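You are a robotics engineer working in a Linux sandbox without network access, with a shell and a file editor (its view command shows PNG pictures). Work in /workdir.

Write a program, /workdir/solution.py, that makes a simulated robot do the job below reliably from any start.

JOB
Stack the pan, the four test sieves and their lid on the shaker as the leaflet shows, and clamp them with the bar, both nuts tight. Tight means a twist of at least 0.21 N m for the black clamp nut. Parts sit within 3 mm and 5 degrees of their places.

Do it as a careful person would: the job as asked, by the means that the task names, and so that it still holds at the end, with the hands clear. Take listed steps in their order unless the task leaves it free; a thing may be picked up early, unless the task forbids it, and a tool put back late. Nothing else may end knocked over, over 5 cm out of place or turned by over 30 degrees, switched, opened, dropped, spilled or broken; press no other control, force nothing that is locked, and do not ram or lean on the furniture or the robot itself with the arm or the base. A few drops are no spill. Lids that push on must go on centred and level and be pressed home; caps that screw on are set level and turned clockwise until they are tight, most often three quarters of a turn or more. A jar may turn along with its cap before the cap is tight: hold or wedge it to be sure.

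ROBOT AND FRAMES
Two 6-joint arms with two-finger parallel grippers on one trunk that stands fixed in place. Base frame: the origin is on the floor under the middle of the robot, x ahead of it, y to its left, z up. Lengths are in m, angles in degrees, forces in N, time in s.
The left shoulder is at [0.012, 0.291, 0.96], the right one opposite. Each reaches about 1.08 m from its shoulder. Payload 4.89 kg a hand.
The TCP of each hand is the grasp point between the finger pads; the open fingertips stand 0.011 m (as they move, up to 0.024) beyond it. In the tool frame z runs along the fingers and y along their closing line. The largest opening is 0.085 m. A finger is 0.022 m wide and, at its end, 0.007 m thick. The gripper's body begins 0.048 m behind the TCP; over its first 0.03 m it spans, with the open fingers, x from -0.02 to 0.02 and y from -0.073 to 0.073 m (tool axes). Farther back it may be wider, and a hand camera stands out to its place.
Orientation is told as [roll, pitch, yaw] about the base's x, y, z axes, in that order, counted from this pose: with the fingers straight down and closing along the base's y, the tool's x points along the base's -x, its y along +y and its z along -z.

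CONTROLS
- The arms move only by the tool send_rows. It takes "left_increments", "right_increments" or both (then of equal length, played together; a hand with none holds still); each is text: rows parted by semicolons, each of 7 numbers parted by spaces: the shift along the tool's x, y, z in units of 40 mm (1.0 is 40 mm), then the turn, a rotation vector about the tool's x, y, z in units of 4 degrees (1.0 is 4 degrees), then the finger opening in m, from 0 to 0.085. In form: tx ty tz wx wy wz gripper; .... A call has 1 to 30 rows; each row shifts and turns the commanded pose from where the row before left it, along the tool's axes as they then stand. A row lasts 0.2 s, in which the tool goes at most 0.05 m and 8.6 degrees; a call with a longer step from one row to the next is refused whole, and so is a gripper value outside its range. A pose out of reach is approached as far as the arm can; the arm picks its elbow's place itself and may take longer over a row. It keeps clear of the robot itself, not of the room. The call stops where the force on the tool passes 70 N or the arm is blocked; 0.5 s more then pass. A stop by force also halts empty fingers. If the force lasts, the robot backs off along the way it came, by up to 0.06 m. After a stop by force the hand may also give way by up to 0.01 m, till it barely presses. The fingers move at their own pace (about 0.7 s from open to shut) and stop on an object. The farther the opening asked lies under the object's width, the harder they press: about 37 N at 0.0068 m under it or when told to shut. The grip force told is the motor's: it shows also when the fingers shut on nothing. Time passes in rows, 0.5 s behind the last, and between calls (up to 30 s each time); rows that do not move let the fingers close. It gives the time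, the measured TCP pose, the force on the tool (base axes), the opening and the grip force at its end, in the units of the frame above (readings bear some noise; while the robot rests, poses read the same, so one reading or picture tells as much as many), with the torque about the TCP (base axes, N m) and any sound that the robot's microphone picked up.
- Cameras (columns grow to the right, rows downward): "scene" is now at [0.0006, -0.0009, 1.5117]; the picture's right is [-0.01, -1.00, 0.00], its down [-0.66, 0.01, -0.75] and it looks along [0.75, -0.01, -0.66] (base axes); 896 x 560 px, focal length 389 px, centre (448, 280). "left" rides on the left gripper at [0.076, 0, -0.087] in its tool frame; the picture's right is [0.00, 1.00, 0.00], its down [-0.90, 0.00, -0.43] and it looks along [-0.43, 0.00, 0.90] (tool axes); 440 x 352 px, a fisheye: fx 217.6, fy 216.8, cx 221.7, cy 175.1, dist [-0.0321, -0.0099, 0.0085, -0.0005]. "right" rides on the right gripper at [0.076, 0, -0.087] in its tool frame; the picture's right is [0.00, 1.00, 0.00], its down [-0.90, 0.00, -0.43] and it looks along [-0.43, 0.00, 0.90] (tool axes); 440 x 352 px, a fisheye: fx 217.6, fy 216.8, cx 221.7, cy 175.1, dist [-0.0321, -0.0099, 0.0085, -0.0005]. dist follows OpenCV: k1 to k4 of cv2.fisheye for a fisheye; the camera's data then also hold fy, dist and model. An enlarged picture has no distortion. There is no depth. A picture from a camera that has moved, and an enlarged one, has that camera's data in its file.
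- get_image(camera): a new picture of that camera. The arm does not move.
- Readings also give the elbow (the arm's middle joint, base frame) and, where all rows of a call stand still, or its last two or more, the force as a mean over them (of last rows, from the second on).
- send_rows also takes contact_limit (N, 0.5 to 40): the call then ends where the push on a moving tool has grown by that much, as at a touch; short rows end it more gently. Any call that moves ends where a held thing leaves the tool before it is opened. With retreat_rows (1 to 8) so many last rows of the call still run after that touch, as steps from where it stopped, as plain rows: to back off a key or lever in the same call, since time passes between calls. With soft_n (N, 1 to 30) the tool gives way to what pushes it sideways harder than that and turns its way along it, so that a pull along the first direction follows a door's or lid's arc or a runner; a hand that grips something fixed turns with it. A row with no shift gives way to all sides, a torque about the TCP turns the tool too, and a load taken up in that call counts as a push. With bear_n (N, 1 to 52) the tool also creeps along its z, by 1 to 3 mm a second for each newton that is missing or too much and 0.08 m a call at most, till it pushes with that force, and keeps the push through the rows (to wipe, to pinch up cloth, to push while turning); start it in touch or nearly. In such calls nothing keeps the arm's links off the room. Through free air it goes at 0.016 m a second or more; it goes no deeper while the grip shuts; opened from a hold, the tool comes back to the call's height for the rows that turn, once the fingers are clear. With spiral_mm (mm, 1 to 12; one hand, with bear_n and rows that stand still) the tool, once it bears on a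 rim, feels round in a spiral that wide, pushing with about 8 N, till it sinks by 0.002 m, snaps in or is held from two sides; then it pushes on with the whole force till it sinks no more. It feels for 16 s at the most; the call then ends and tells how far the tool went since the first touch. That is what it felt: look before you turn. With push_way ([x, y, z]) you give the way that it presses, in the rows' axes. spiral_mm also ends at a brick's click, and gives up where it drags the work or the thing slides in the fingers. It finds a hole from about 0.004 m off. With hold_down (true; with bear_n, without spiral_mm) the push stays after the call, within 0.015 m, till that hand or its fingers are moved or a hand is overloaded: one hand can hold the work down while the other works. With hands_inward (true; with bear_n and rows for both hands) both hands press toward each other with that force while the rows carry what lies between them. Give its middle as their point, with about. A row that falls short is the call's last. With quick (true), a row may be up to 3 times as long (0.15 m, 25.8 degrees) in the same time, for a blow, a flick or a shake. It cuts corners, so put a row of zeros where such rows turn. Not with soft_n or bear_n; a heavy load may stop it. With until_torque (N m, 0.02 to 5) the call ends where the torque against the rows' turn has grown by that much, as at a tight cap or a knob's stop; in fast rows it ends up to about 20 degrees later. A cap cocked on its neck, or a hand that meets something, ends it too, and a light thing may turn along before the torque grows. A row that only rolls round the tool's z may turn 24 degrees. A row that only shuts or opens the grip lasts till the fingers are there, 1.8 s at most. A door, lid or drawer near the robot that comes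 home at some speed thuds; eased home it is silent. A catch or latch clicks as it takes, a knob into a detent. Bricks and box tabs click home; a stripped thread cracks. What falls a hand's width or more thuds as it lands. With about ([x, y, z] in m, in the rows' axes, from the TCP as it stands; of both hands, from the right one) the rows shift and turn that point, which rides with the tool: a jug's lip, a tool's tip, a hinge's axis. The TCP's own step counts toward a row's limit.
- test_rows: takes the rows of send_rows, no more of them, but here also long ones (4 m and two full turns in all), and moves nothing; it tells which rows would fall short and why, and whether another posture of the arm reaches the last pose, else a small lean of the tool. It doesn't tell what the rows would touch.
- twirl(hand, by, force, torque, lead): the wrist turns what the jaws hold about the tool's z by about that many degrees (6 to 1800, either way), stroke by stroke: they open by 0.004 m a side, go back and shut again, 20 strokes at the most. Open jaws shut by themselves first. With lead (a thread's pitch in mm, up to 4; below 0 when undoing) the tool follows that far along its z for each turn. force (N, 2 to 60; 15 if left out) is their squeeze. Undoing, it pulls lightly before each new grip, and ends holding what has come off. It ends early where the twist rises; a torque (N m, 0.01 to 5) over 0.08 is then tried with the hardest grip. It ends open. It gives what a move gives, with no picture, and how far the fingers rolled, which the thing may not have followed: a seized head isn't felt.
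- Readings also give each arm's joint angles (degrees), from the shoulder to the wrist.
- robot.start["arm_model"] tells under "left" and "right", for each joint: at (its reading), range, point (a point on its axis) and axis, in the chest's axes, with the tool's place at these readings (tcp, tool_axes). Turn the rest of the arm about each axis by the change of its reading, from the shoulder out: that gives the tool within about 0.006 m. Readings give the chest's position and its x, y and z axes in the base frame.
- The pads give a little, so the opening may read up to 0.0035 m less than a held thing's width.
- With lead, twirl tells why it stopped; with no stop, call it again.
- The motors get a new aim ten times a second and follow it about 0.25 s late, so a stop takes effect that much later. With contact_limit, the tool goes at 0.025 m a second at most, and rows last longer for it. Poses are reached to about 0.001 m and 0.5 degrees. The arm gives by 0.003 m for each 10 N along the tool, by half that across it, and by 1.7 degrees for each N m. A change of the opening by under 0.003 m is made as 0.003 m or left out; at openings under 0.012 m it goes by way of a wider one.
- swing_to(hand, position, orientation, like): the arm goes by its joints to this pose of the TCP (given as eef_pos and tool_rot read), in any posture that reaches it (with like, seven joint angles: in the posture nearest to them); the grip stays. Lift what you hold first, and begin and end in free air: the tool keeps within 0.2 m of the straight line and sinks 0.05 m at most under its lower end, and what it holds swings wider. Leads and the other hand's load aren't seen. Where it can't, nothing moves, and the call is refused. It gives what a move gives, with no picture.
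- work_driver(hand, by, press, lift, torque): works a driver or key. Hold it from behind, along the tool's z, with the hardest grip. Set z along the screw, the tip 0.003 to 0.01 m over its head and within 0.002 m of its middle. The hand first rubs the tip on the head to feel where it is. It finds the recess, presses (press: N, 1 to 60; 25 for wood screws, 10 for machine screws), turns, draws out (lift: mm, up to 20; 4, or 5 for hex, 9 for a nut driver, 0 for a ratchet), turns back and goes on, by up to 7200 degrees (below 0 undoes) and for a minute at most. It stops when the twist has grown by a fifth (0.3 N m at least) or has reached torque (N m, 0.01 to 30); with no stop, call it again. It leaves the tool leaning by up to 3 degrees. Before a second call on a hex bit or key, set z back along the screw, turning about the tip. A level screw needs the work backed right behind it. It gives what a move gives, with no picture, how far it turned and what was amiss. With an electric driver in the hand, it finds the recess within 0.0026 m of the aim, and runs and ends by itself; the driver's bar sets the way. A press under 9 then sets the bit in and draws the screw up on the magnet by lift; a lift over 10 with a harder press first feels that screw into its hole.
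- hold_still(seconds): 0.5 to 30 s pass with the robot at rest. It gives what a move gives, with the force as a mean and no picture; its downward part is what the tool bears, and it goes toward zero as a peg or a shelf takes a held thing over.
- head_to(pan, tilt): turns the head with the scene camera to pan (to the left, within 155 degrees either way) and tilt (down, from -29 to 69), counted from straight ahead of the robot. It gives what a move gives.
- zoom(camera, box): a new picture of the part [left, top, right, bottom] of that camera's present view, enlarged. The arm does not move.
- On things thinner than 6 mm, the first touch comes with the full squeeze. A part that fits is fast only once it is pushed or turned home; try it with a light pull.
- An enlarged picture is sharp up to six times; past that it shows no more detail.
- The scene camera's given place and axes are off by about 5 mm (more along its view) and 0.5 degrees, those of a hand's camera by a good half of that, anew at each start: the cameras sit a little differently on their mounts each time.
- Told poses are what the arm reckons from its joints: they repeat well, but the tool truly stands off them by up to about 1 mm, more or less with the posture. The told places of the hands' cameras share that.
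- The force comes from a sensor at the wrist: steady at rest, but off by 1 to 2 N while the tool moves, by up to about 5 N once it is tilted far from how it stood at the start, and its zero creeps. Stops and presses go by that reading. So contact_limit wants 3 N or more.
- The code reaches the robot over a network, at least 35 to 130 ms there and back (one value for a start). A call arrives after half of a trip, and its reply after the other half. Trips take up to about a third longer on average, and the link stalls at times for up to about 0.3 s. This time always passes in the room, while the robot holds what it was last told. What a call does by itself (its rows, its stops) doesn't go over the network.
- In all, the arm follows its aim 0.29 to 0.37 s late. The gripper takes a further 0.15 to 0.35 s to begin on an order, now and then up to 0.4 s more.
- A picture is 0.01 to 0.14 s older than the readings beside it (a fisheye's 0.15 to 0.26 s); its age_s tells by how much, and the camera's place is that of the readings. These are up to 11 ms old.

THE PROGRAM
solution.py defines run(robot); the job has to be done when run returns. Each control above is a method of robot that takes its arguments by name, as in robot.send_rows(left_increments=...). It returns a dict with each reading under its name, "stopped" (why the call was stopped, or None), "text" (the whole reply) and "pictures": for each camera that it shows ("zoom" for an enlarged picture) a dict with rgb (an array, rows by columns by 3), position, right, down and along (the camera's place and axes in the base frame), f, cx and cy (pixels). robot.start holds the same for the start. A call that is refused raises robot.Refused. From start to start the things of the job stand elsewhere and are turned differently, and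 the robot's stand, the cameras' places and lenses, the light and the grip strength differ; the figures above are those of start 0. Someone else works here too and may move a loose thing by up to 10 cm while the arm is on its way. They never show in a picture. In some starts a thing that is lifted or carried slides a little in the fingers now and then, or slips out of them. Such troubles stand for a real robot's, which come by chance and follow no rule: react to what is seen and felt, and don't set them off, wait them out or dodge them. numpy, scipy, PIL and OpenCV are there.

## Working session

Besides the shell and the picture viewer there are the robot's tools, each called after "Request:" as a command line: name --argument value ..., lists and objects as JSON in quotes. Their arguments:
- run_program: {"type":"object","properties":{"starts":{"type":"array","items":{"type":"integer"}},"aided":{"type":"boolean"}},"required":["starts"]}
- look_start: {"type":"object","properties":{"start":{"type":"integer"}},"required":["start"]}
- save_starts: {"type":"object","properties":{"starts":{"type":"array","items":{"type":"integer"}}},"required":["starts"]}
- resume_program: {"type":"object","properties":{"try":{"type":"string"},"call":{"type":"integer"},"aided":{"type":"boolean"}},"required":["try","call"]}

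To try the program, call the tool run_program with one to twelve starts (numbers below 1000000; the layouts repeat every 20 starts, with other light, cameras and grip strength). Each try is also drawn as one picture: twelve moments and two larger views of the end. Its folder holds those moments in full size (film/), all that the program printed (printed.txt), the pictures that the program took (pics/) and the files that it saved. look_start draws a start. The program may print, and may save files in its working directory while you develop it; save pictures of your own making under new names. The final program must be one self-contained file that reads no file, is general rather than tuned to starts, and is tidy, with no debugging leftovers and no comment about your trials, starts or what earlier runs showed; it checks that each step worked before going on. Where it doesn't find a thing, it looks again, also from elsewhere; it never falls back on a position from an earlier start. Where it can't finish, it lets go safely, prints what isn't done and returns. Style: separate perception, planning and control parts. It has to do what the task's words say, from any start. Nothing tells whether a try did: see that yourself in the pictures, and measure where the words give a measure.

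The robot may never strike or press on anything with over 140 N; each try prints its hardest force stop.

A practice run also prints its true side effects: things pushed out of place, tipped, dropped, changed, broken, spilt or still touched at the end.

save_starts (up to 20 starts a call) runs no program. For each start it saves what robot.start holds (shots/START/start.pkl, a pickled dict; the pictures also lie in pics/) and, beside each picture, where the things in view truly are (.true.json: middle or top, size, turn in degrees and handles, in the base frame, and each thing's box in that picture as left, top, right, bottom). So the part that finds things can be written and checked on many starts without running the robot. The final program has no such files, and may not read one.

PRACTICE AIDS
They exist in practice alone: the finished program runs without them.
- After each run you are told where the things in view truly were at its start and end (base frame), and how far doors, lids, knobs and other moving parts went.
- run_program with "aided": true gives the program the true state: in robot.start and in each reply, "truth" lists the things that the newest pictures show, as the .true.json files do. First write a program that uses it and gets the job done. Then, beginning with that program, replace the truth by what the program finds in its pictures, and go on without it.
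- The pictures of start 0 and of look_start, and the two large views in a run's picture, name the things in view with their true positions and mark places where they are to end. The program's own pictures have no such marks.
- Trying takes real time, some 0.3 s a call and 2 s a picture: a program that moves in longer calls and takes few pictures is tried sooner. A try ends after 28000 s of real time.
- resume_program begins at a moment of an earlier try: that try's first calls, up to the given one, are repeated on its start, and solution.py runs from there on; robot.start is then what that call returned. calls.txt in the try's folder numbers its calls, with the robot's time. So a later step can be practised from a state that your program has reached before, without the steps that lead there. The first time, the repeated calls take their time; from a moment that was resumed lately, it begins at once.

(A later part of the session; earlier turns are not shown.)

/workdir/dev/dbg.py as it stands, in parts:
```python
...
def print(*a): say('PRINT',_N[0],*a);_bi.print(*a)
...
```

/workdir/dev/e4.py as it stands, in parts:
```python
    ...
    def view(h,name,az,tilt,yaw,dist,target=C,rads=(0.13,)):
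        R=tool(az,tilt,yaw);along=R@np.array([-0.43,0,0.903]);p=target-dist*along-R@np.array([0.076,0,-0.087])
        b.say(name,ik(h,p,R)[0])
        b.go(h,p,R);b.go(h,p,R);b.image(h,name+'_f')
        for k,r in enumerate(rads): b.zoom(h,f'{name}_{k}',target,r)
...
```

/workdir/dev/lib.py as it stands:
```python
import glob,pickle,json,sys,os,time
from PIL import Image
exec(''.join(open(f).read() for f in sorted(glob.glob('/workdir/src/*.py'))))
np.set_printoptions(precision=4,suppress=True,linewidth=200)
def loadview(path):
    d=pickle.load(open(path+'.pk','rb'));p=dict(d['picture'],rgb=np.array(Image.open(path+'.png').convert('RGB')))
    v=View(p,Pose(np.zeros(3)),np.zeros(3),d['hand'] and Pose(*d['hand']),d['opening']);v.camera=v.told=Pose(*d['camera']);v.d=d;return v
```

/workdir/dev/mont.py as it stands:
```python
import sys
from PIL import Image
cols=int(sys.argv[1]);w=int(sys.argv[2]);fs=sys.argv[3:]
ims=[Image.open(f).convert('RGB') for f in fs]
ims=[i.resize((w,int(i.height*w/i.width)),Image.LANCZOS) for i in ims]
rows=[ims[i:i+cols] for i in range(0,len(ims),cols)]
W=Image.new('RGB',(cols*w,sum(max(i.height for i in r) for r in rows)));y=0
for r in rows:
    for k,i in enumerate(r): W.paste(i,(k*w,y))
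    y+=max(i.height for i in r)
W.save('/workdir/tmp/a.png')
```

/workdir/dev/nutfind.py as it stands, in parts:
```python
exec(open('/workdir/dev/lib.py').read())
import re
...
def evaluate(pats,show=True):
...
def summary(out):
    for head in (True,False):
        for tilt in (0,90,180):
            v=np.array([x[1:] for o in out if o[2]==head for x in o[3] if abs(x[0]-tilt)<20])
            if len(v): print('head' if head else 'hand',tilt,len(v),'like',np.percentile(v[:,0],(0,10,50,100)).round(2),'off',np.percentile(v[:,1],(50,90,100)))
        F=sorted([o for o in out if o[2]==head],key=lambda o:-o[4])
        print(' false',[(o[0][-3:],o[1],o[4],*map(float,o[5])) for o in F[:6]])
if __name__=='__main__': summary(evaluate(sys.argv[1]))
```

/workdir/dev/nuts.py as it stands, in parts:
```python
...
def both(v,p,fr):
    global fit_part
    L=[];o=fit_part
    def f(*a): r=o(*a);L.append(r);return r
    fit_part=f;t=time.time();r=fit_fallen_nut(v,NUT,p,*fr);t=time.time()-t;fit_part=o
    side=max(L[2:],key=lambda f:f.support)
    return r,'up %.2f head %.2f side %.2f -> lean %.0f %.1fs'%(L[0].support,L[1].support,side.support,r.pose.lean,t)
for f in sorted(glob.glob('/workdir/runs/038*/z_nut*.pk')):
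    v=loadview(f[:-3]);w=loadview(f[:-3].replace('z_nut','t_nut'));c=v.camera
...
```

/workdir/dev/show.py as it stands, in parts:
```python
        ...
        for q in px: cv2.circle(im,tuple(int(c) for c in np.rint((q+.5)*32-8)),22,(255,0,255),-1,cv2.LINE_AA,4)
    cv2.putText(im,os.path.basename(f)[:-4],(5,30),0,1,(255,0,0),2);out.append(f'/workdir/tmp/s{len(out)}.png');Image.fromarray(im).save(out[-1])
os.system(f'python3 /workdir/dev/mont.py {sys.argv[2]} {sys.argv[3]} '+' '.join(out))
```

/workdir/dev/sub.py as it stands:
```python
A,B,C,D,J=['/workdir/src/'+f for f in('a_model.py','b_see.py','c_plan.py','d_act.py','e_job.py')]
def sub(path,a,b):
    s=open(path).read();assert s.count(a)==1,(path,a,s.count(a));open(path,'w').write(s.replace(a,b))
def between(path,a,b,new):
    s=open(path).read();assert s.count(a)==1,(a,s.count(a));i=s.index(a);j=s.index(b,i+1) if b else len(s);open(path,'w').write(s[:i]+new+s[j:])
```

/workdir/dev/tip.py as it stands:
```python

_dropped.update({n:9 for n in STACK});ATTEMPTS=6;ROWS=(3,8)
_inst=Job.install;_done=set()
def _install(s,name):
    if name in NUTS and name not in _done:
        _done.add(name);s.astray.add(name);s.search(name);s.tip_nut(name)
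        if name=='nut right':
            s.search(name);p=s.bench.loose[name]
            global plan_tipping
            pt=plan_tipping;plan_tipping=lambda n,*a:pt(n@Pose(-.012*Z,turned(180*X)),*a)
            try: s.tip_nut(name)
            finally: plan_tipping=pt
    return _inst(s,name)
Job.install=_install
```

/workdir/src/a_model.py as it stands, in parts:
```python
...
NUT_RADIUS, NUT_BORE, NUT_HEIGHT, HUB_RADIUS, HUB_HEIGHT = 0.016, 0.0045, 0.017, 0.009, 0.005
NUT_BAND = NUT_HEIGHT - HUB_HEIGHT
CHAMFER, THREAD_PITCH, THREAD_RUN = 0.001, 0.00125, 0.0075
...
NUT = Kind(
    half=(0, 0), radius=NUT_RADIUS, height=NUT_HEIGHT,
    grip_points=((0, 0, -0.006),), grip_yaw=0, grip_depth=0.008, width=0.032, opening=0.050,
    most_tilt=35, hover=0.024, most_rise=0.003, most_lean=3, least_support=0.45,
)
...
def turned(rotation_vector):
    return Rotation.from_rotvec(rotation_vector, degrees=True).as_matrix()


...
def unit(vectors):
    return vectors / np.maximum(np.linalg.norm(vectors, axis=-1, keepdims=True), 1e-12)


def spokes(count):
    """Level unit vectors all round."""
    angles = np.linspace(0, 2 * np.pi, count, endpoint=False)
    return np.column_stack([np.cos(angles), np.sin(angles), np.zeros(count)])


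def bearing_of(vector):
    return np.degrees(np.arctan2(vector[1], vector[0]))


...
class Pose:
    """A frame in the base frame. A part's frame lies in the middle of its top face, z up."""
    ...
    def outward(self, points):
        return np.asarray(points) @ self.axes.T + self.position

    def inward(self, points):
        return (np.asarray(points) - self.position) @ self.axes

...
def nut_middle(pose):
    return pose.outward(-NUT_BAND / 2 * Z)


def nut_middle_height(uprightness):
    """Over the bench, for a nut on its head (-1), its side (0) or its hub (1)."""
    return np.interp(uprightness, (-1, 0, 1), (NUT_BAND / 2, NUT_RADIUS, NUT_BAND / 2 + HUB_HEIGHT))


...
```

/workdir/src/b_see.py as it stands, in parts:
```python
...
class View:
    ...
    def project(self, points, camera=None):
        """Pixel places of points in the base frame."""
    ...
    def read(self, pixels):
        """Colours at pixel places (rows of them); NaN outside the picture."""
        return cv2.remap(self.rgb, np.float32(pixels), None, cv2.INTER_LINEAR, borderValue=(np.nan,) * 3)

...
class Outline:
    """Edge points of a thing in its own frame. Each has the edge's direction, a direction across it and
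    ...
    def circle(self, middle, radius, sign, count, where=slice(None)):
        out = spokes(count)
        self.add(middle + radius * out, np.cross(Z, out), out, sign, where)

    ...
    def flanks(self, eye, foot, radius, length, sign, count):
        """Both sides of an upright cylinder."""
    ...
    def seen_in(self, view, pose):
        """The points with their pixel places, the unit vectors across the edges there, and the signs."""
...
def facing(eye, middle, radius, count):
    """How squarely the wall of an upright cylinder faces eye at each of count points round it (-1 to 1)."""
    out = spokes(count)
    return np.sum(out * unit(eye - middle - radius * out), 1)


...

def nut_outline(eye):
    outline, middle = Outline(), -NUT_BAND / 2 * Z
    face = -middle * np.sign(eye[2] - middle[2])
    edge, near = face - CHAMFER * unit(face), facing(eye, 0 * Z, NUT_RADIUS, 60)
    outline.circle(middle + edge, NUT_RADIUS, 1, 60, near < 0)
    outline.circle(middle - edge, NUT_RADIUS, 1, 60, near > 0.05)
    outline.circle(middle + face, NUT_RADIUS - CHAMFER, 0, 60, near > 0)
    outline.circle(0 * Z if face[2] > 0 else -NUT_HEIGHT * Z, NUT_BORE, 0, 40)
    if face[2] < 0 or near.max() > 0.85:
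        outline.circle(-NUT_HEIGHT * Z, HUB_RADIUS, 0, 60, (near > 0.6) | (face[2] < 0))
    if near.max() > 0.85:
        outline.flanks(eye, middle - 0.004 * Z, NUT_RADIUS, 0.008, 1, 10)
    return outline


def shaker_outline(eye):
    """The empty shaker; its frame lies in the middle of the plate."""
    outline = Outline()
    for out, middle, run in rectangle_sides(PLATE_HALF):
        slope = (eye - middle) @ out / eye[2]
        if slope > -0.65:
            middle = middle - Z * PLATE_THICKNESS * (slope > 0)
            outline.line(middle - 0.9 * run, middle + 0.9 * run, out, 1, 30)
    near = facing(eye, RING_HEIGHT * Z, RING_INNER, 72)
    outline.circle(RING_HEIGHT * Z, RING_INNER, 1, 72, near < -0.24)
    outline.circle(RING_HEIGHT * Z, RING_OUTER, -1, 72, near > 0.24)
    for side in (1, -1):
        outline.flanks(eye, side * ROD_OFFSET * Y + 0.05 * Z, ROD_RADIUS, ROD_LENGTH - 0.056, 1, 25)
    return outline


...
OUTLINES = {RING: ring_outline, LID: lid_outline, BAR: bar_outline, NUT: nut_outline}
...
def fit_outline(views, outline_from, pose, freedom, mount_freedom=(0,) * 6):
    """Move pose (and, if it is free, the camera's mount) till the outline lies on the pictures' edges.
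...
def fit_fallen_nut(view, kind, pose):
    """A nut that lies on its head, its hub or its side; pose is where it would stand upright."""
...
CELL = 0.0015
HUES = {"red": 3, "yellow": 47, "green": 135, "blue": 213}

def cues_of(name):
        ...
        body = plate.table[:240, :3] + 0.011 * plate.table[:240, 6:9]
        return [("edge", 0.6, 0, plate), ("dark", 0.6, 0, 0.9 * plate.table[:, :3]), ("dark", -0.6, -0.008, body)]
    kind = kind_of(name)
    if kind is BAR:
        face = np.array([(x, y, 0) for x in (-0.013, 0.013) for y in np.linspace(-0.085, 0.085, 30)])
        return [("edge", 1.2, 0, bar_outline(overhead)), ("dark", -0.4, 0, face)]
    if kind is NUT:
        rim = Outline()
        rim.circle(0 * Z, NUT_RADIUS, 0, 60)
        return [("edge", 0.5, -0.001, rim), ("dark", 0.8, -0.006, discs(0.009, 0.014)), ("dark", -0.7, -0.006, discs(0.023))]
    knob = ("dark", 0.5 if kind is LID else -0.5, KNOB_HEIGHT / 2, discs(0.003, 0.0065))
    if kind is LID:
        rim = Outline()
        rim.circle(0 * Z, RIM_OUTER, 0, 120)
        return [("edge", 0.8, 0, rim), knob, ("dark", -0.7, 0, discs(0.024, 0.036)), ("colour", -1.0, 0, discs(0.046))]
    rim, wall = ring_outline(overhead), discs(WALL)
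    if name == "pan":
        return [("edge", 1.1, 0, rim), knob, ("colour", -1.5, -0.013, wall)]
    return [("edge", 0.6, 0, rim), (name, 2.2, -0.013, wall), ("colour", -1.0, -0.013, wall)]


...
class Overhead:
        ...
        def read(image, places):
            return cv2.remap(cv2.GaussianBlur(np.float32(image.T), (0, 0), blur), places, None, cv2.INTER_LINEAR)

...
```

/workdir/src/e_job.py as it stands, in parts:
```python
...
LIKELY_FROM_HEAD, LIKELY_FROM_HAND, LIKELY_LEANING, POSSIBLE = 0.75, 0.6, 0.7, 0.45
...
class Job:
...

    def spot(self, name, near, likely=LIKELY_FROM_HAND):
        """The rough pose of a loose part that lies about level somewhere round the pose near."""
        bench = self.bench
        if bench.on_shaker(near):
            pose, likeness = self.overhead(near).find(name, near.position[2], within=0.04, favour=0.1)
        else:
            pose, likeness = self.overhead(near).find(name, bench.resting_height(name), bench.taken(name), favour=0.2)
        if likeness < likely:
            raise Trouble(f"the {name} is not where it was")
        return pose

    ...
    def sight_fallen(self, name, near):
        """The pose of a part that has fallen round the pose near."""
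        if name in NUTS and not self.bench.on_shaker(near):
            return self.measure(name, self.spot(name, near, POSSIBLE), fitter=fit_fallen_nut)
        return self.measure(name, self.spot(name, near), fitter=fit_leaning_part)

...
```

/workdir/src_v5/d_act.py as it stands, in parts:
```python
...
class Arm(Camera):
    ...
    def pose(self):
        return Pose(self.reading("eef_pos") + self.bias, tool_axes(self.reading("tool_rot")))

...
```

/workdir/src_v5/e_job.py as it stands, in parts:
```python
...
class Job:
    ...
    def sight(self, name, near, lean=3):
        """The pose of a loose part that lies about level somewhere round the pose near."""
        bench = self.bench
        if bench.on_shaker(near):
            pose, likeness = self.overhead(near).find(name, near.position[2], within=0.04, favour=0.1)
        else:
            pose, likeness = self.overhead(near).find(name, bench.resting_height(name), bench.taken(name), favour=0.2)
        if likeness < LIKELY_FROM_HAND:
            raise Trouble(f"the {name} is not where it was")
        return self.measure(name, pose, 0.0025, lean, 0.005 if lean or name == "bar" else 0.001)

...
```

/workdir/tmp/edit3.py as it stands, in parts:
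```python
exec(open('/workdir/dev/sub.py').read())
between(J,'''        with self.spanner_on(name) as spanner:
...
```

```bash
cd /workdir; cat > tmp/t.py <<'E'
import sys
src=open('/workdir/dev/nutfind.py').read().replace("if __name__=='__main__'","if 0");exec(src)
def discs(*radii): return np.vstack([radius * spokes(36) for radius in radii])
rim=Outline();rim.circle(0*Z,NUT_RADIUS,0,60)
V={'0':[("edge", 0.5, -0.001, rim), ("dark", 0.8, -0.006, discs(0.009, 0.014)), ("dark", -0.7, -0.006, discs(0.023)),("yellow",0.8,0,discs(.007,.010)),("yellow",-2,0,discs(.017))],
'1':[("edge", 0.5, -0.001, rim), ("dark", 0.8, -0.004, discs(0.006,0.009, 0.013)), ("dark", -0.9, -0.004, discs(0.024)),("yellow",0.8,0,discs(.007,.010)),("yellow",-2,0,discs(.018))],
'2':[("edge", 0.4, -0.001, rim), ("dark", 0.9, -0.004, discs(0.005,0.009, 0.013)), ("dark", -1.2, -0.004, discs(0.026)),("yellow",1.0,0,discs(.007,.010)),("colour",-2,0,discs(.019))],
'3':[("edge", 0.5, -0.001, rim), ("dark", 0.8, -0.004, discs(0.005,0.009, 0.013)), ("dark", -1.0, -0.004, discs(0.024,.034)),("yellow",1.0,0,discs(.007,.010)),("colour",-3,0,discs(.018,.024))],
}
cues_of=lambda n:V[sys.argv[1]]
print('variant',sys.argv[1]);o=evaluate('039*,037_start101,029_start5*');summary(o)
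print([(x[0][-3:],x[1],x[3],x[4]) for x in o if not x[2] and x[3] and max(t[1] for t in x[3])<x[4]+.1])
E
for v in 0 1 2 3; do python3 tmp/t.py $v > tmp/o$v.txt 2>&1 & done; wait; cat tmp/o[0-3].txt
```

```text
variant 0
head 0 30 like [0.91 1.06 1.08 1.1 ] off [ 4.  7. 11.]
head 90 8 like [0.63 0.74 0.84 0.89] off [10.5 11.3 12. ]
 false [('t58', 28, 0.8, 1.04, 0.22), ('101', 471, 0.7, 1.06, 0.2), ('103', 28, 0.69, 0.68, 0.06), ('t57', 28, 0.68, 0.72, 0.02), ('t59', 28, 0.68, 0.71, 0.08), ('t54', 28, 0.67, 0.72, 0.02)]
hand 0 54 like [0.   0.97 1.08 1.24] off [ 2.  5. 19.]
hand 90 28 like [0.57 0.6  0.68 1.18] off [ 4.5  9.6 13. ]
hand 180 8 like [1.31 1.32 1.42 1.65] off [2.  4.3 5. ]
 false [('101', 457, 1.16, 0.97, -0.03), ('t59', 196, 0.84, 0.65, 0.09), ('101', 480, 0.76, 1.06, 0.19), ('101', 463, 0.74, 1.05, 0.14), ('103', 386, 0.73, 0.96, 0.1), ('103', 220, 0.72, 0.96, 0.1)]
[('100', 318, [(90, 0.64, 7)], 0.64), ('100', 328, [(90, 0.65, 7)], 0.63), ('100', 336, [(90, 0.7, 5)], 0.61), ('100', 387, [(90, 0.6, 13)], 0.63), ('100', 449, [(90, 0.66, 9)], 0.64), ('103', 220, [(90, 0.57, 6)], 0.72), ('103', 239, [(90, 0.66, 2)], 0.59), ('103', 386, [(90, 0.63, 7)], 0.73), ('103', 398, [(90, 0.65, 6)], 0.72), ('103', 404, [(90, 0.65, 4)], 0.59), ('103', 440, [(90, 0.6, 1)], 0.63), ('103', 518, [(90, 0.62, 12)], 0.64), ('103', 528, [(90, 0.61, 11)], 0.67)]
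variant 1
head 0 30 like [0.87 1.01 1.03 1.05] off [ 4.  7. 11.]
head 90 8 like [0.71 0.77 0.82 0.91] off [11.  14.8 19. ]
 false [('t58', 28, 0.84, 1.04, 0.22), ('t57', 28, 0.8, 0.72, 0.02), ('t59', 28, 0.8, 0.71, 0.08), ('t56', 28, 0.79, 0.7, 0.04), ('101', 471, 0.78, 1.06, 0.2), ('t54', 28, 0.78, 0.72, 0.02)]
hand 0 54 like [0.   0.92 1.06 1.23] off [ 3.  5. 19.]
hand 90 28 like [0.67 0.72 0.8  1.24] off [ 4.  8. 12.]
hand 180 8 like [1.18 1.19 1.3  1.58] off [3. 5. 5.]
 false [('101', 457, 1.17, 0.97, -0.03), ('t59', 196, 0.9, 0.65, 0.09), ('103', 280, 0.88, 0.79, -0.03), ('101', 463, 0.86, 1.05, 0.14), ('101', 480, 0.86, 1.04, 0.14), ('103', 220, 0.77, 0.96, 0.1)]
[('100', 387, [(90, 0.7, 2)], 0.61), ('103', 220, [(90, 0.71, 7)], 0.77), ('103', 386, [(90, 0.77, 8)], 0.75), ('103', 398, [(90, 0.79, 8)], 0.73), ('103', 518, [(90, 0.73, 12)], 0.64), ('103', 528, [(90, 0.74, 11)], 0.67)]
variant 2
head 0 30 like [0.92 1.01 1.04 1.11] off [ 7.  10.1 11. ]
head 90 8 like [0.85 0.85 0.94 1.08] off [10.5 14.3 15. ]
 false [('t58', 28, 0.89, 1.04, 0.21), ('101', 471, 0.79, 1.06, 0.2), ('101', 28, 0.77, 1.06, 0.2), ('t54', 28, 0.77, 0.72, 0.02), ('t59', 28, 0.77, 0.71, 0.08), ('t56', 28, 0.76, 0.7, 0.04)]
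hand 0 54 like [0.   0.83 1.04 1.24] off [ 2.5  5.  18. ]
hand 90 28 like [0.75 0.8  0.89 1.4 ] off [3. 5. 6.]
hand 180 8 like [1.19 1.21 1.4  1.72] off [2. 4. 4.]
 false [('101', 457, 1.19, 0.97, -0.03), ('103', 280, 1.09, 0.79, -0.03), ('t59', 196, 0.94, 0.65, 0.09), ('t53', 199, 0.9, 0.79, -0.03), ('101', 463, 0.89, 1.05, 0.14), ('101', 480, 0.86, 1.04, 0.14)]
[('103', 220, [(90, 0.79, 3)], 0.82), ('103', 386, [(90, 0.83, 3)], 0.82), ('103', 398, [(90, 0.86, 3)], 0.78), ('103', 518, [(90, 0.75, 5)], 0.68), ('t59', 196, [(0, 0.99, 1)], 0.94)]
variant 3
head 0 30 like [0.89 1.1  1.13 1.14] off [ 4.  7. 11.]
head 90 8 like [0.78 0.82 0.94 1.08] off [10.5 11.6 13. ]
 false [('t58', 28, 0.82, 1.04, 0.22), ('101', 471, 0.76, 1.06, 0.2), ('101', 28, 0.74, 1.06, 0.2), ('t57', 28, 0.72, 0.72, 0.02), ('t59', 28, 0.71, 0.71, 0.08), ('t56', 28, 0.7, 0.7, 0.04)]
hand 0 54 like [0.   0.9  1.07 1.23] off [ 3.  5. 19.]
hand 90 28 like [0.72 0.76 0.86 1.41] off [ 5.   9.6 12. ]
hand 180 8 like [1.28 1.29 1.44 1.72] off [2.  4.3 5. ]
 false [('101', 457, 1.17, 0.97, -0.03), ('103', 280, 1.06, 0.79, -0.03), ('t59', 196, 0.92, 0.65, 0.09), ('101', 463, 0.85, 1.05, 0.14), ('101', 480, 0.82, 1.06, 0.19), ('103', 220, 0.78, 0.96, 0.1)]
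[('103', 220, [(90, 0.76, 7)], 0.78), ('103', 386, [(90, 0.82, 8)], 0.78), ('103', 398, [(90, 0.85, 8)], 0.78), ('103', 440, [(90, 0.75, 12)], 0.67), ('103', 518, [(90, 0.77, 12)], 0.68), ('103', 528, [(90, 0.78, 11)], 0.72)]
```

```bash
cd /workdir; cat > tmp/ed.py <<'E'
exec(open('/workdir/dev/sub.py').read())
sub(B,'''        rim.circle(0 * Z, NUT_RADIUS, 0, 60)
''','''        rim.circle(0 * Z, NUT_RADIUS, 0, 60)
        if name == FALLEN_NUT:
            body = [("dark", 0.9, -0.004, discs(0.005, 0.009, 0.013)), ("dark", -1.2, -0.004, discs(0.026))]
            brass = [("yellow", 1.0, 0, discs(0.007, 0.01)), ("colour", -2.0, 0, discs(0.019))]
            return [("edge", 0.4, -0.001, rim), *body, *brass]
''')
sub(B,'''HUES = {''','''FALLEN_NUT = "nut fallen"
HUES = {''')
between(B,'def nut_outline','def shaker_outline','''def nut_outline(eye):
    outline, middle = Outline(), -NUT_BAND / 2 * Z
    face = -middle * np.sign(eye[2] - middle[2])
    edge, near = face - CHAMFER * unit(face), facing(eye, 0 * Z, NUT_RADIUS, 60)
    outline.circle(middle + edge, NUT_RADIUS, 1, 60, near < 0)
    outline.circle(middle - edge, NUT_RADIUS, 1, 60, near > 0.05)
    outline.circle(middle + face, NUT_RADIUS - CHAMFER, 0, 60, near > 0)
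    if near.max() < 0.97:
        outline.circle(0 * Z if face[2] > 0 else -NUT_HEIGHT * Z, NUT_BORE, 0, 40)
    if near.max() > 0.85:
        outline.flanks(eye, middle - 0.004 * Z, NUT_RADIUS, 0.008, 1, 15)
    hub = -NUT_HEIGHT * Z + HUB_RADIUS * spokes(60)
    past_band = hub + (eye - hub) * HUB_HEIGHT / max(eye[2] + NUT_HEIGHT, 1e-3)
    outline.circle(-NUT_HEIGHT * Z, HUB_RADIUS, 0, 60, np.hypot(*past_band[:, :2].T) > NUT_RADIUS + 0.001)
    if face[2] < 0:
        outline.circle(-NUT_BAND * Z, HUB_RADIUS, 0, 60, near > 0.3)
    return outline


''')
sub(J,'def spot(self, name, near, likely=LIKELY_FROM_HAND):','def spot(self, name, near):')
sub(J,'if likeness < likely:','if likeness < LIKELY_FROM_HAND:')
sub(J,'self.spot(name, near, POSSIBLE)','self.spot(FALLEN_NUT, near)')
E
python3 tmp/ed.py; cat > dev/nutfit.py <<'E'
exec(open('/workdir/dev/lib.py').read())
out=[];rng=np.random.default_rng(1)
for f in sorted(glob.glob('/workdir/runs/039*/v*_fallen0.pk'))+sorted(glob.glob('/workdir/runs/039*/v*_nut0.pk'))+sorted(glob.glob('/workdir/runs/038*/z_nut*.pk')):
    v=loadview(f[:-3]);T=[t for t in v.d['truth'] or [] if 'nut' in t['name'] and t['centre'][2]<.77]
    mid=np.array(v.rgb.shape[1::-1])/2
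    T=[t for t in T if np.linalg.norm(v.project(np.array(t['centre']))-mid)<.3*mid[0]]
    if 'start' in v.d and v.d['start'][0][2]>.775: continue
    if T and T[0]['tilt']<20: continue
    if not T and 'fallen' not in f: continue
    start=Pose(np.array([*T[0]['centre'][:2],.757])+rng.normal(size=3)*[.003,.003,0]) if T else Pose(*v.d['start'])
    r=fit_fallen_nut(v,NUT,start);p=r.pose
    s='%s %s lean %.0f b %.0f sup %.2f'%(f[-20:-3],T[0]['tilt'] if T else 'none',p.lean,bearing_of(p.up),r.support)
    print(s,np.round((p.outward(-.0085*Z)-T[0]['centre'])*1000,1) if T else '')
    if T and T[0]['tilt']<120:
        im=np.uint8(255*(v.picture['rgb']/255.)**.7).copy()
        for q in nut_outline(p.inward(v.camera.position)).seen_in(v,p)[1]: cv2.circle(im,tuple(int(c) for c in np.rint(q*16)),24,(255,0,255),-1,cv2.LINE_AA,4)
        cv2.putText(im,'%s %.2f'%(f[-16:-8],r.support),(5,30),0,1,(255,0,0),2);out.append(f'/workdir/tmp/s{len(out)}.png');Image.fromarray(im).save(out[-1])
os.system('python3 /workdir/dev/mont.py 6 240 '+' '.join(out[:24]))
E
python3 dev/nutfit.py
```

```text
t100/v227_fallen0 90 lean 89 b 45 sup 0.55 [-2.2 -1.3  3.9]
t100/v284_fallen0 none lean 90 b 20 sup 0.45 
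t100/v296_fallen0 none lean 90 b 20 sup 0.46 
t100/v319_fallen0 none lean 98 b 71 sup 0.20 
t100/v329_fallen0 none lean 82 b -115 sup 0.22 
t100/v337_fallen0 none lean 89 b 162 sup 0.27 
t100/v343_fallen0 none lean 83 b -93 sup 0.34 
t100/v349_fallen0 none lean 87 b 82 sup 0.31 
t100/v355_fallen0 90 lean 89 b 83 sup 0.39 [-1.   5.5  1.4]
t100/v372_fallen0 none lean 180 b 177 sup 0.67 
t100/v388_fallen0 none lean 6 b -20 sup 0.21 
t100/v400_fallen0 90 lean 90 b 84 sup 0.39 [-3.6 -3.5  3.7]
t100/v434_fallen0 none lean 180 b 14 sup 0.68 
t100/v450_fallen0 none lean 87 b 73 sup 0.22 
t100/v462_fallen0 90 lean 90 b 83 sup 0.48 [-3.2 -4.3  3.7]
t103/v221_fallen0 none lean 89 b 111 sup 0.24 
t103/v231_fallen0 none lean 90 b 20 sup 0.38 
t103/v240_fallen0 none lean 101 b 180 sup 0.35 
t103/v281_fallen0 180 lean 179 b 20 sup 0.69 [ 0.3 -1.  -0.1]
t103/v298_fallen0 none lean 91 b 180 sup 0.40 
t103/v310_fallen0 none lean 90 b 20 sup 0.42 
t103/v318_fallen0 none lean 100 b 159 sup 0.34 
t103/v324_fallen0 90 lean 90 b 81 sup 0.51 [-0.4 -2.1  1.4]
t103/v332_fallen0 none lean 93 b -100 sup 0.37 
t103/v387_fallen0 none lean 82 b -1 sup 0.21 
t103/v399_fallen0 none lean 90 b 91 sup 0.21 
t103/v405_fallen0 none lean 97 b 173 sup 0.19 
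t103/v425_fallen0 none lean 180 b -162 sup 0.66 
t103/v441_fallen0 none lean 94 b 171 sup 0.25 
t103/v451_fallen0 none lean 100 b 77 sup 0.27 
t103/v457_fallen0 none lean 89 b 166 sup 0.20 
t103/v463_fallen0 90 lean 88 b 83 sup 0.48 [-0.8  0.7  1.5]
t103/v469_fallen0 90 lean 90 b 82 sup 0.53 [ 0.9  0.1 -1.1]
t103/v502_fallen0 180 lean 92 b 50 sup 0.30 [-6.5 -1.3  3.2]
t103/v519_fallen0 none lean 95 b 172 sup 0.26 
t103/v529_fallen0 none lean 96 b 171 sup 0.26 
t103/v535_fallen0 none lean 98 b 174 sup 0.25 
t103/v541_fallen0 90 lean 84 b 87 sup 0.46 [-1.9  3.8  3.5]
tart100/v229_nut0 90 lean 89 b 45 sup 0.52 [ 0.2 -1.8  3.7]
tart100/v231_nut0 90 lean 85 b 45 sup 0.49 [ 1.6 -0.1  2.9]
tart100/v332_nut0 90 lean 84 b -100 sup 0.52 [-0.5 -2.6 -1.6]
tart100/v334_nut0 90 lean 92 b -96 sup 0.59 [-0.9 -2.   2.9]
tart100/v340_nut0 90 lean 88 b -97 sup 0.60 [-1.9 -2.6  1.4]
tart100/v346_nut0 90 lean 96 b -91 sup 0.36 [-6.9  3.6  7.4]
tart100/v357_nut0 90 lean 91 b 84 sup 0.40 [-0.  -2.3 -2. ]
tart100/v359_nut0 90 lean 92 b 132 sup 0.36 [ 0.9  3.4 -0.2]
tart100/v402_nut0 90 lean 89 b 82 sup 0.58 [ 0.5 -1.7 -2.2]
tart100/v404_nut0 90 lean 90 b 82 sup 0.59 [ 0.8 -0.7 -0.1]
tart100/v464_nut0 90 lean 89 b 83 sup 0.54 [ 0.1 -2.1 -3. ]
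tart100/v466_nut0 90 lean 90 b 83 sup 0.56 [ 0.3 -1.2 -0. ]
tart103/v243_nut0 90 lean 88 b -98 sup 0.45 [-0.7 -0.6  0.7]
tart103/v245_nut0 90 lean 94 b -97 sup 0.56 [0.9 0.2 3.9]
tart103/v249_nut0 90 lean 91 b -97 sup 0.62 [ 0.2  0.3 -0.3]
tart103/v283_nut0 180 lean 180 b -94 sup 0.67 [ 0.6 -0.7 -0.1]
tart103/v285_nut0 180 lean 179 b 31 sup 0.51 [ 1.3 -0.1 -1. ]
tart103/v327_nut0 90 lean 94 b -74 sup 0.38 [-2.1 -6.8 -0.9]
tart103/v329_nut0 90 lean 89 b 82 sup 0.57 [ 2.  -0.5 -8.6]
tart103/v334_nut0 90 lean 85 b -99 sup 0.50 [0.7 4.2 3.4]
tart103/v336_nut0 90 lean 91 b 81 sup 0.61 [ 1.1 -1.8 -1.4]
tart103/v390_nut0 90 lean 95 b -97 sup 0.44 [-3.9  1.1  0.9]
tart103/v392_nut0 90 lean 92 b -98 sup 0.57 [0.9 0.4 2.4]
tart103/v402_nut0 90 lean 89 b -99 sup 0.60 [-0.3  0.5  2.1]
tart103/v408_nut0 90 lean 92 b -91 sup 0.42 [-4.5  2.  -1.8]
tart103/v410_nut0 90 lean 92 b -98 sup 0.55 [1.2 0.4 2.7]
tart103/v412_nut0 90 lean 90 b -92 sup 0.43 [2.8 2.4 1. ]
tart103/v444_nut0 90 lean 89 b 83 sup 0.52 [ 1.  -0.3 -0.7]
tart103/v460_nut0 90 lean 89 b 83 sup 0.47 [-2.2 -0.4  3.6]
tart103/v466_nut0 90 lean 87 b 85 sup 0.56 [-0.9  1.4  1.8]
tart103/v471_nut0 90 lean 95 b 82 sup 0.49 [ 1.5 -1.  -4.3]
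tart103/v473_nut0 90 lean 12 b 119 sup 0.36 [ 1.5  4.2 -9.3]
tart103/v504_nut0 180 lean 179 b 120 sup 0.61 [ 0.9 -0.   0.5]
tart103/v506_nut0 180 lean 91 b -85 sup 0.35 [-8.2  4.4  6.8]
tart103/v522_nut0 90 lean 94 b 79 sup 0.54 [ 2.7 -0.3 -2.6]
tart103/v532_nut0 90 lean 89 b -98 sup 0.46 [-0.   4.1 -1. ]
tart103/v538_nut0 90 lean 87 b 84 sup 0.49 [-5.1  1.   5.2]
tart103/v543_nut0 90 lean 90 b -98 sup 0.57 [ 3.   3.9 -6.9]
tart103/v545_nut0 90 lean 91 b 82 sup 0.61 [ 1.4 -0.8 -0.9]
rt107/z_nutright0 90 lean 86 b -132 sup 0.43 [ 2.5  1.1 -1.3]
art109/z_nutleft0 180 lean 179 b -114 sup 0.66 [ 2.7  4.3 -3.9]
```

View /workdir/tmp/a.png

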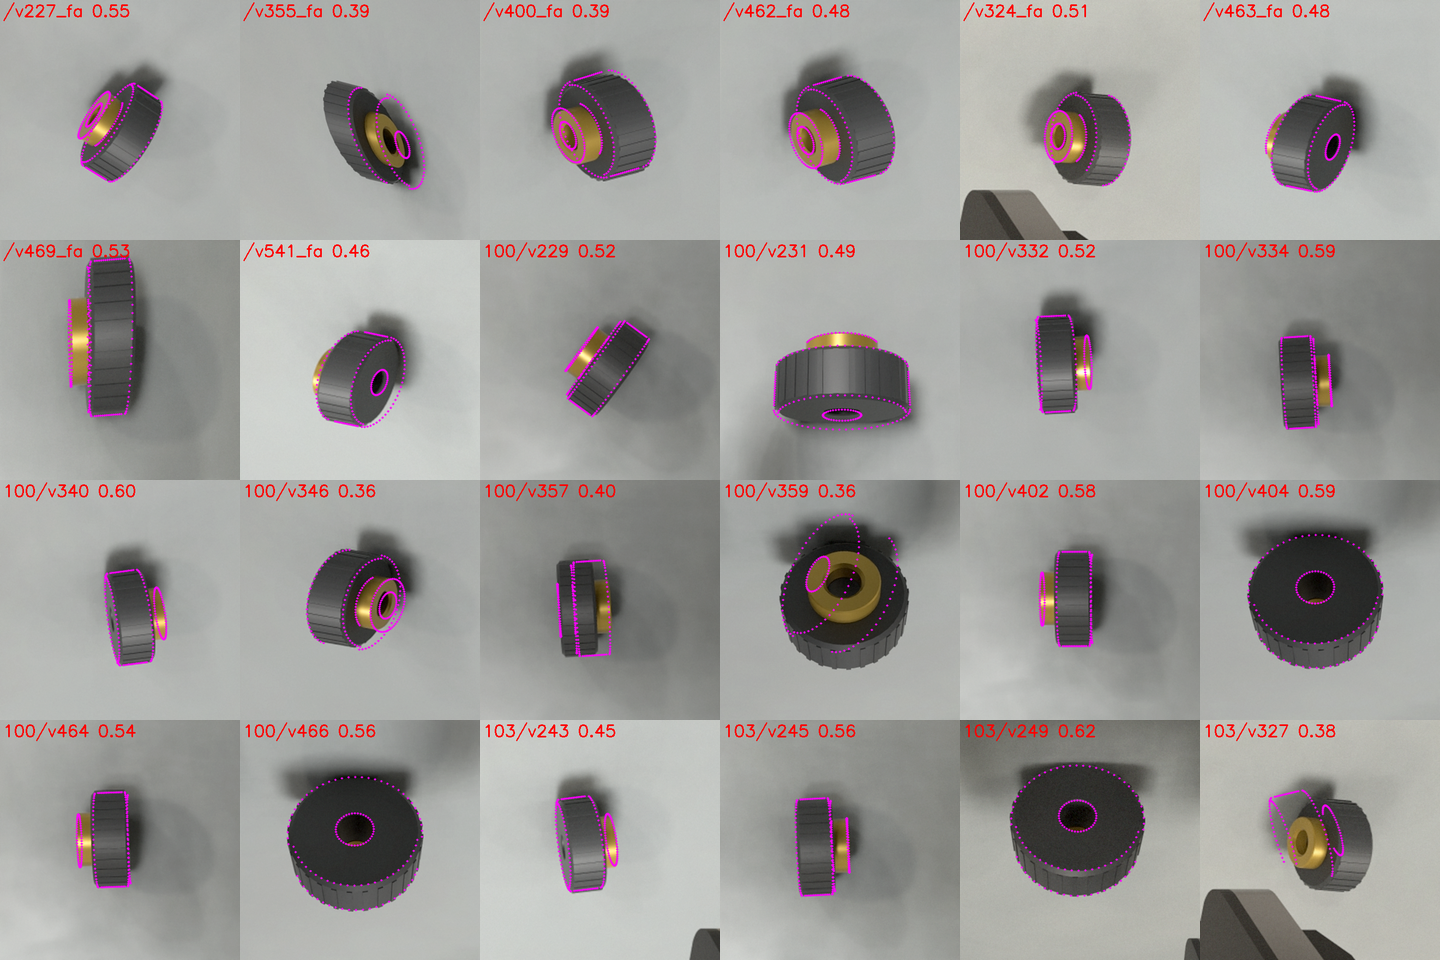

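```bash
cd /workdir; cat > tmp/ed.py <<'E'
exec(open('/workdir/dev/sub.py').read())
between(B,'def fit_fallen_nut','CELL = 0.0015','''def fit_fallen_nut(view, kind, pose):
    """A nut that lies on its head, its hub or its side; pose is where it would stand upright."""
    middle = nut_middle(pose)
    ray = middle - view.camera.position

    def fit_lying(turn, lean):
        axes = turned(turn)
        rise = nut_middle_height(axes[2, 2]) - nut_middle_height(1)
        start = Pose(middle + ray * rise / ray[2], axes) @ Pose(NUT_BAND / 2 * Z)
        return fit_part(view, kind, fit_part(view, kind, start, 0.005, lean).pose, 0.002, lean / 2)

    on_head = fit_lying(180 * X, 3)
    if on_head.support > 0.5:
        return on_head
    return max((fit_lying(turn, 7) for turn in (0 * Z, *90 * spokes(16))), key=lambda fit: fit.support)


''')
E
python3 tmp/ed.py; time python3 dev/nutfit.py | awk '{print}' | grep -v "none.*sup 0.[12]" | cut -c6- | paste - - | column -t -s$'\t'; sed -i 's/def both.*/def both(v,p,fr):/; s/r=fit_fallen_nut(v,NUT,p,\*fr)/r=fit_fallen_nut(v,NUT,p)/' dev/nuts.py; python3 - <<'E'
exec(open('/workdir/dev/lib.py').read())
res=[]
for f in sorted(glob.glob('/workdir/runs/029_start5*/v*_nut0.pk'))+sorted(glob.glob('/workdir/runs/039*/v*_fallen0.pk')):
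    v=loadview(f[:-3]);d=v.d
    if d['start'][0][2]>.77 or Pose(*d['fit']).lean>5: continue
    L=[];o=fit_part
    def fp(*a): r=o(*a);L.append(r);return r
    fit_part=fp;r=fit_fallen_nut(v,NUT,Pose(*d['start']));fit_part=o
    res.append('%.0f/%.2f/h%.2f'%(r.pose.lean,r.support,L[1].support))
print(*res)
E
```

```text
1/0.69/h0.31 0/0.72/h0.43 1/0.70/h0.29 0/0.74/h0.32 0/0.70/h0.32 0/0.67/h0.30 0/0.72/h0.30 1/0.73/h0.34 0/0.70/h0.30 0/0.70/h0.32 0/0.68/h0.29 0/0.73/h0.33 0/0.70/h0.31 0/0.73/h0.32 0/0.68/h0.31 1/0.74/h0.31 0/0.70/h0.30 0/0.74/h0.36 0/0.69/h0.30 0/0.73/h0.36 0/0.74/h0.34 0/0.76/h0.34 0/0.78/h0.36 0/0.69/h0.43 0/0.73/h0.33 0/0.76/h0.34 0/0.69/h0.34 0/0.77/h0.39 0/0.77/h0.42 0/0.75/h0.40 0/0.73/h0.33 0/0.71/h0.34bash: column: command not found

real	4m7.186s
user	8m3.830s
sys	0m0.883s
```

```bash
cd /workdir; sed -i 's/if on_head.support > 0.5:/if on_head.support > 0.53:/' src/b_see.py; OMP_NUM_THREADS=1 OPENBLAS_NUM_THREADS=1 python3 dev/nutfit.py > tmp/o.txt; grep -v "none.*sup 0.[12]" tmp/o.txt | sed 's/^[a-z]*//; s/_fallen0//; s/_nut0//' | paste - - 
```

```text
100/v227 90 lean 90 b 44 sup 0.56 [ 0.6 -2.2 -0.8]	100/v284 none lean 90 b 20 sup 0.45 
100/v296 none lean 90 b 20 sup 0.46 	100/v343 none lean 98 b 77 sup 0.42 
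100/v349 none lean 88 b -96 sup 0.51 	100/v355 90 lean 90 b -96 sup 0.65 [-2.  -0.7 -0.2]
100/v372 none lean 180 b -174 sup 0.67 	100/v400 90 lean 88 b 82 sup 0.48 [-3.1 -3.7  4.5]
100/v434 none lean 180 b 16 sup 0.68 	100/v462 90 lean 89 b 81 sup 0.50 [ 0.8 -1.5 -1.2]
103/v231 none lean 90 b 20 sup 0.43 	103/v240 none lean 100 b -180 sup 0.35 
103/v281 180 lean 179 b 20 sup 0.70 [ 0.3 -1.1 -0. ]	103/v298 none lean 91 b 180 sup 0.40 
103/v310 none lean 90 b 20 sup 0.41 	103/v318 none lean 78 b 178 sup 0.34 
103/v324 90 lean 89 b 80 sup 0.54 [ 2.8  0.5 -2.6]	103/v332 none lean 89 b 81 sup 0.64 
103/v425 none lean 180 b -145 sup 0.66 	103/v463 90 lean 87 b 85 sup 0.56 [-0.7  1.2  1.6]
103/v469 90 lean 90 b 83 sup 0.53 [-0.2  0.4 -3.1]	103/v502 180 lean 180 b -28 sup 0.67 [ 0.8 -0.5 -0.4]
103/v541 90 lean 86 b 83 sup 0.49 [ 3.1 -1.5 -3.7]	100/v229 90 lean 90 b 44 sup 0.57 [ 1.5 -3.1 -9.5]
100/v231 90 lean 84 b 45 sup 0.49 [ 1.6 -0.1  2.8]	100/v332 90 lean 90 b -97 sup 0.60 [ 1.1 -2.  -2.7]
100/v334 90 lean 91 b -96 sup 0.56 [-0.9 -2.1  3. ]	100/v340 90 lean 88 b -97 sup 0.59 [-1.8 -2.6  1.2]
100/v346 90 lean 89 b -96 sup 0.51 [-4.5 -0.7  3.1]	100/v357 90 lean 87 b -97 sup 0.54 [-1.  -2.5  3.9]
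100/v359 90 lean 3 b 24 sup 0.40 [ -0.3  -1.1 -11.5]	100/v402 90 lean 89 b 82 sup 0.58 [ 0.5 -1.7 -2.4]
100/v404 90 lean 90 b 82 sup 0.59 [ 0.8 -0.8 -0.1]	100/v464 90 lean 90 b -97 sup 0.55 [ 0.7  1.7 -3.3]
100/v466 90 lean 91 b 83 sup 0.57 [ 0.3 -2.7 -0.4]	103/v243 90 lean 86 b -99 sup 0.62 [ 6.7  0.3 -7.5]
103/v245 90 lean 87 b -97 sup 0.53 [ 0.9 -0.1  3.6]	103/v249 90 lean 91 b -97 sup 0.63 [ 0.1  0.5 -0.5]
103/v283 180 lean 180 b -93 sup 0.68 [ 0.6 -0.7 -0.1]	103/v285 180 lean 0 b -10 sup 0.43 [-0.3 -0.5 -4.6]
103/v327 90 lean 91 b 81 sup 0.51 [-1.4 -3.2  3.2]	103/v329 90 lean 89 b 82 sup 0.52 [ 0.2 -0.2  3.6]
103/v334 90 lean 86 b 82 sup 0.55 [0.  0.2 3.5]	103/v336 90 lean 90 b 81 sup 0.61 [ 1.1 -2.2 -1.7]
103/v390 90 lean 91 b -98 sup 0.55 [-1.6  0.5  1. ]	103/v392 90 lean 91 b -98 sup 0.53 [0.9 0.3 2.3]
103/v402 90 lean 90 b -99 sup 0.60 [ 4.4 -0.4 -5. ]	103/v408 90 lean 86 b -99 sup 0.57 [ 9.   0.7 -9.9]
103/v410 90 lean 91 b -98 sup 0.53 [1.2 0.3 2.5]	103/v412 90 lean 84 b 83 sup 0.38 [ 1.6  1.5 -4.5]
103/v444 90 lean 89 b 83 sup 0.53 [ 1.  -0.3 -0.7]	103/v460 90 lean 87 b 85 sup 0.49 [-9.3  0.1  9.2]
103/v466 90 lean 87 b 85 sup 0.56 [-0.9  1.4  1.7]	103/v471 90 lean 90 b -97 sup 0.57 [ 2.1  3.5 -4.8]
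103/v473 90 lean 81 b 71 sup 0.37 [ 0.2 10.1  3.8]	103/v504 180 lean 179 b 122 sup 0.61 [ 0.9 -0.   0.6]
103/v506 180 lean 6 b -11 sup 0.39 [ 0.8  0.  -1.1]	103/v522 90 lean 89 b 83 sup 0.53 [ 2.8  0.2 -2.7]
103/v532 90 lean 89 b 84 sup 0.53 [ 3.7 -0.2 -3.4]	103/v538 90 lean 87 b 86 sup 0.51 [-10.4   1.3   8.7]
103/v543 90 lean 90 b -98 sup 0.53 [ 0.2  4.4 -3.6]	103/v545 90 lean 91 b 82 sup 0.61 [ 1.4 -0.7 -0.9]
107/z_nutright0 90 lean 89 b -131 sup 0.47 [-2.6  1.4  7.2]	109/z_nutleft0 180 lean 179 b -152 sup 0.65 [ 2.6  4.3 -3.7]
```

```bash
cd /workdir; cat > tmp/ed.py <<'E'
exec(open('/workdir/dev/sub.py').read())
between(B,'def fit_fallen_nut','CELL = 0.0015','''def brass_share(view, nut):
    """How much of a nut's hub shows where it should."""
    hub = (HUB_RADIUS - 0.002) * spokes(24) - (NUT_HEIGHT - 0.001) * Z
    red, _, blue = view.read(view.project(nut.outward(hub))[None])[0].T
    return np.mean((red > 1.25 * blue + 15) & clear_of_band(nut.inward(view.camera.position), hub))


def fit_fallen_nut(view, kind, pose):
    """A nut that lies on its hub, its head or its side; pose is where it would stand upright."""
    middle, fits = nut_middle(pose), []
    ray = middle - view.camera.position
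    for axes in (np.eye(3), turned(180 * X), *turned(np.outer(np.arange(0, 360, 22.5), Z)) @ turned(90 * Y)):
        rise = nut_middle_height(axes[2, 2]) - nut_middle_height(1)
        start = Pose(middle + ray * rise / ray[2], axes) @ Pose(NUT_BAND / 2 * Z)
        upright = np.abs(axes[2])
        freedom = np.concatenate([0.005 - 0.004 * upright, (2 + 5 * upright) * [1, 1, 0]])
        start = fit_outline([view], OUTLINES[kind], start, freedom).pose
        fits.append(fit_outline([view], OUTLINES[kind], start, freedom / 2))
    return max(fits, key=lambda fit: fit.support + 0.25 * brass_share(view, fit.pose))


''')
sub(B,'''    hub = -NUT_HEIGHT * Z + HUB_RADIUS * spokes(60)
    past_band = hub + (eye - hub) * HUB_HEIGHT / max(eye[2] + NUT_HEIGHT, 1e-3)
    outline.circle(-NUT_HEIGHT * Z, HUB_RADIUS, 0, 60, np.hypot(*past_band[:, :2].T) > NUT_RADIUS + 0.001)
''','''    outline.circle(-NUT_HEIGHT * Z, HUB_RADIUS, 0, 60, clear_of_band(eye, HUB_RADIUS * spokes(60) - NUT_HEIGHT * Z))
''')
sub(B,'''def nut_outline''','''def clear_of_band(eye, points):
    """Which points of a nut's hub its black band does not hide."""
    passing = points + (eye - points) * (-NUT_BAND - points[:, 2:]) / np.maximum(eye[2] - points[:, 2:], 1e-3)
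    return np.hypot(passing[:, 0], passing[:, 1]) > NUT_RADIUS + 0.001


def nut_outline''')
E
python3 tmp/ed.py; OMP_NUM_THREADS=1 OPENBLAS_NUM_THREADS=1 python3 dev/nutfit.py > tmp/o.txt; grep -v "none.*sup 0.[12]" tmp/o.txt | sed 's/^[a-z]*//; s/_fallen0//; s/_nut0//' | paste - - 
```

```text
100/v227 90 lean 90 b 44 sup 0.55 [ 0.5 -2.2 -0.7]	100/v284 none lean 90 b 20 sup 0.45 
100/v296 none lean 90 b 20 sup 0.43 	100/v349 none lean 88 b -96 sup 0.50 
100/v355 90 lean 179 b -141 sup 0.31 [-1.4  2.9 -6.2]	100/v372 none lean 180 b -167 sup 0.67 
100/v400 90 lean 89 b 81 sup 0.50 [ 0.6 -1.6  0.1]	100/v434 none lean 180 b 25 sup 0.68 
100/v462 90 lean 89 b 81 sup 0.50 [ 1.  -1.4 -1.4]	103/v231 none lean 90 b 20 sup 0.39 
103/v240 none lean 91 b -168 sup 0.33 	103/v281 180 lean 179 b 17 sup 0.69 [ 0.3 -1.1 -0. ]
103/v298 none lean 91 b 180 sup 0.41 	103/v310 none lean 90 b 20 sup 0.41 
103/v318 none lean 93 b 164 sup 0.32 	103/v324 90 lean 89 b 81 sup 0.52 [ 1.5 -0.6 -0.8]
103/v332 none lean 89 b 81 sup 0.62 	103/v425 none lean 180 b -154 sup 0.67 
103/v451 none lean 90 b 51 sup 0.32 	103/v463 90 lean 87 b 85 sup 0.56 [-0.7  1.2  1.5]
103/v469 90 lean 90 b 82 sup 0.52 [ 0.9  0.1 -1.2]	103/v502 180 lean 180 b -24 sup 0.67 [ 0.8 -0.6 -0.4]
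103/v541 90 lean 87 b 85 sup 0.50 [0.5 1.4 0.8]	100/v229 90 lean 89 b 44 sup 0.47 [ 1.2 -2.9 -0.7]
100/v231 90 lean 88 b 45 sup 0.48 [ 0.6 -0.7 -0.7]	100/v332 90 lean 89 b -97 sup 0.60 [-0.7 -1.9 -1.2]
100/v334 90 lean 91 b -96 sup 0.49 [-1.9 -1.8 -0.3]	100/v340 90 lean 88 b -97 sup 0.59 [-1.9 -2.6  1.3]
100/v346 90 lean 90 b -95 sup 0.52 [-1.6 -3.  -0.4]	100/v357 90 lean 92 b -96 sup 0.46 [-2.2 -1.5  0.4]
100/v359 90 lean 179 b -172 sup 0.26 [-0.2 -5.8 -6.7]	100/v402 90 lean 89 b 82 sup 0.57 [ 0.5 -1.7 -2.3]
100/v404 90 lean 90 b 82 sup 0.60 [ 0.7 -0.8 -0.1]	100/v464 90 lean 89 b 83 sup 0.54 [ 0.1 -2.1 -2.8]
100/v466 90 lean 90 b 82 sup 0.55 [ 0.2 -1.2 -0. ]	103/v243 90 lean 89 b -98 sup 0.57 [ 0.1 -0.6  0.6]
103/v245 90 lean 89 b -97 sup 0.45 [-0.4  0.5 -0.2]	103/v249 90 lean 91 b -97 sup 0.63 [ 0.1  0.3 -0.3]
103/v283 180 lean 180 b -88 sup 0.67 [ 0.6 -0.7 -0.1]	103/v285 180 lean 179 b 30 sup 0.50 [ 1.3 -0.1 -1. ]
103/v327 90 lean 179 b 48 sup 0.33 [-0.1  0.8 -7.5]	103/v329 90 lean 89 b 82 sup 0.45 [-1.4 -0.  -0.2]
103/v334 90 lean 91 b 81 sup 0.51 [ 0.1 -0.6 -2.1]	103/v336 90 lean 90 b 81 sup 0.61 [ 1.1 -2.1 -1.6]
103/v390 90 lean 91 b -98 sup 0.58 [-0.4  0.2  2.2]	103/v392 90 lean 89 b -98 sup 0.48 [ 1.3  0.1 -0.3]
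103/v402 90 lean 89 b -99 sup 0.60 [-0.3  0.5  2.1]	103/v408 90 lean 89 b -99 sup 0.57 [ 0.8 -0.3  0.3]
103/v410 90 lean 86 b -98 sup 0.48 [ 1.3 -0.2  0.7]	103/v412 90 lean 89 b -97 sup 0.57 [ 1.5 -0.3 -0.5]
103/v444 90 lean 89 b 83 sup 0.53 [ 1.  -0.3 -0.7]	103/v460 90 lean 89 b 84 sup 0.44 [-2.4  0.7  0.7]
103/v466 90 lean 87 b 85 sup 0.56 [-0.8  1.3  1.6]	103/v471 90 lean 89 b 83 sup 0.50 [ 1.2 -0.3 -1.9]
103/v473 90 lean 92 b 29 sup 0.33 [-1.6  1.6  0.6]	103/v504 180 lean 179 b 120 sup 0.61 [ 0.9 -0.   0.6]
103/v506 180 lean 179 b 4 sup 0.48 [ 1.3 -0.2 -0.4]	103/v522 90 lean 94 b 80 sup 0.51 [ 0.6  0.1 -0.6]
103/v532 90 lean 89 b 81 sup 0.42 [-1.   0.6 -0.4]	103/v538 90 lean 89 b 82 sup 0.50 [0.2 0.4 1. ]
103/v543 90 lean 89 b 82 sup 0.48 [ 1.   0.5 -1.5]	103/v545 90 lean 91 b 82 sup 0.60 [ 1.3 -1.  -1.2]
107/z_nutright0 90 lean 86 b -132 sup 0.43 [ 2.5  1.1 -1.3]	109/z_nutleft0 180 lean 179 b -163 sup 0.65 [ 2.5  4.4 -3.3]
```

```bash
cd /workdir; sed -i 's/most_lean=3, least_support=0.45,/most_lean=3, least_support=0.4,/' src/a_model.py; dev/build.sh dev/drop.py dev/tip.py
```

```text
(no output)
```

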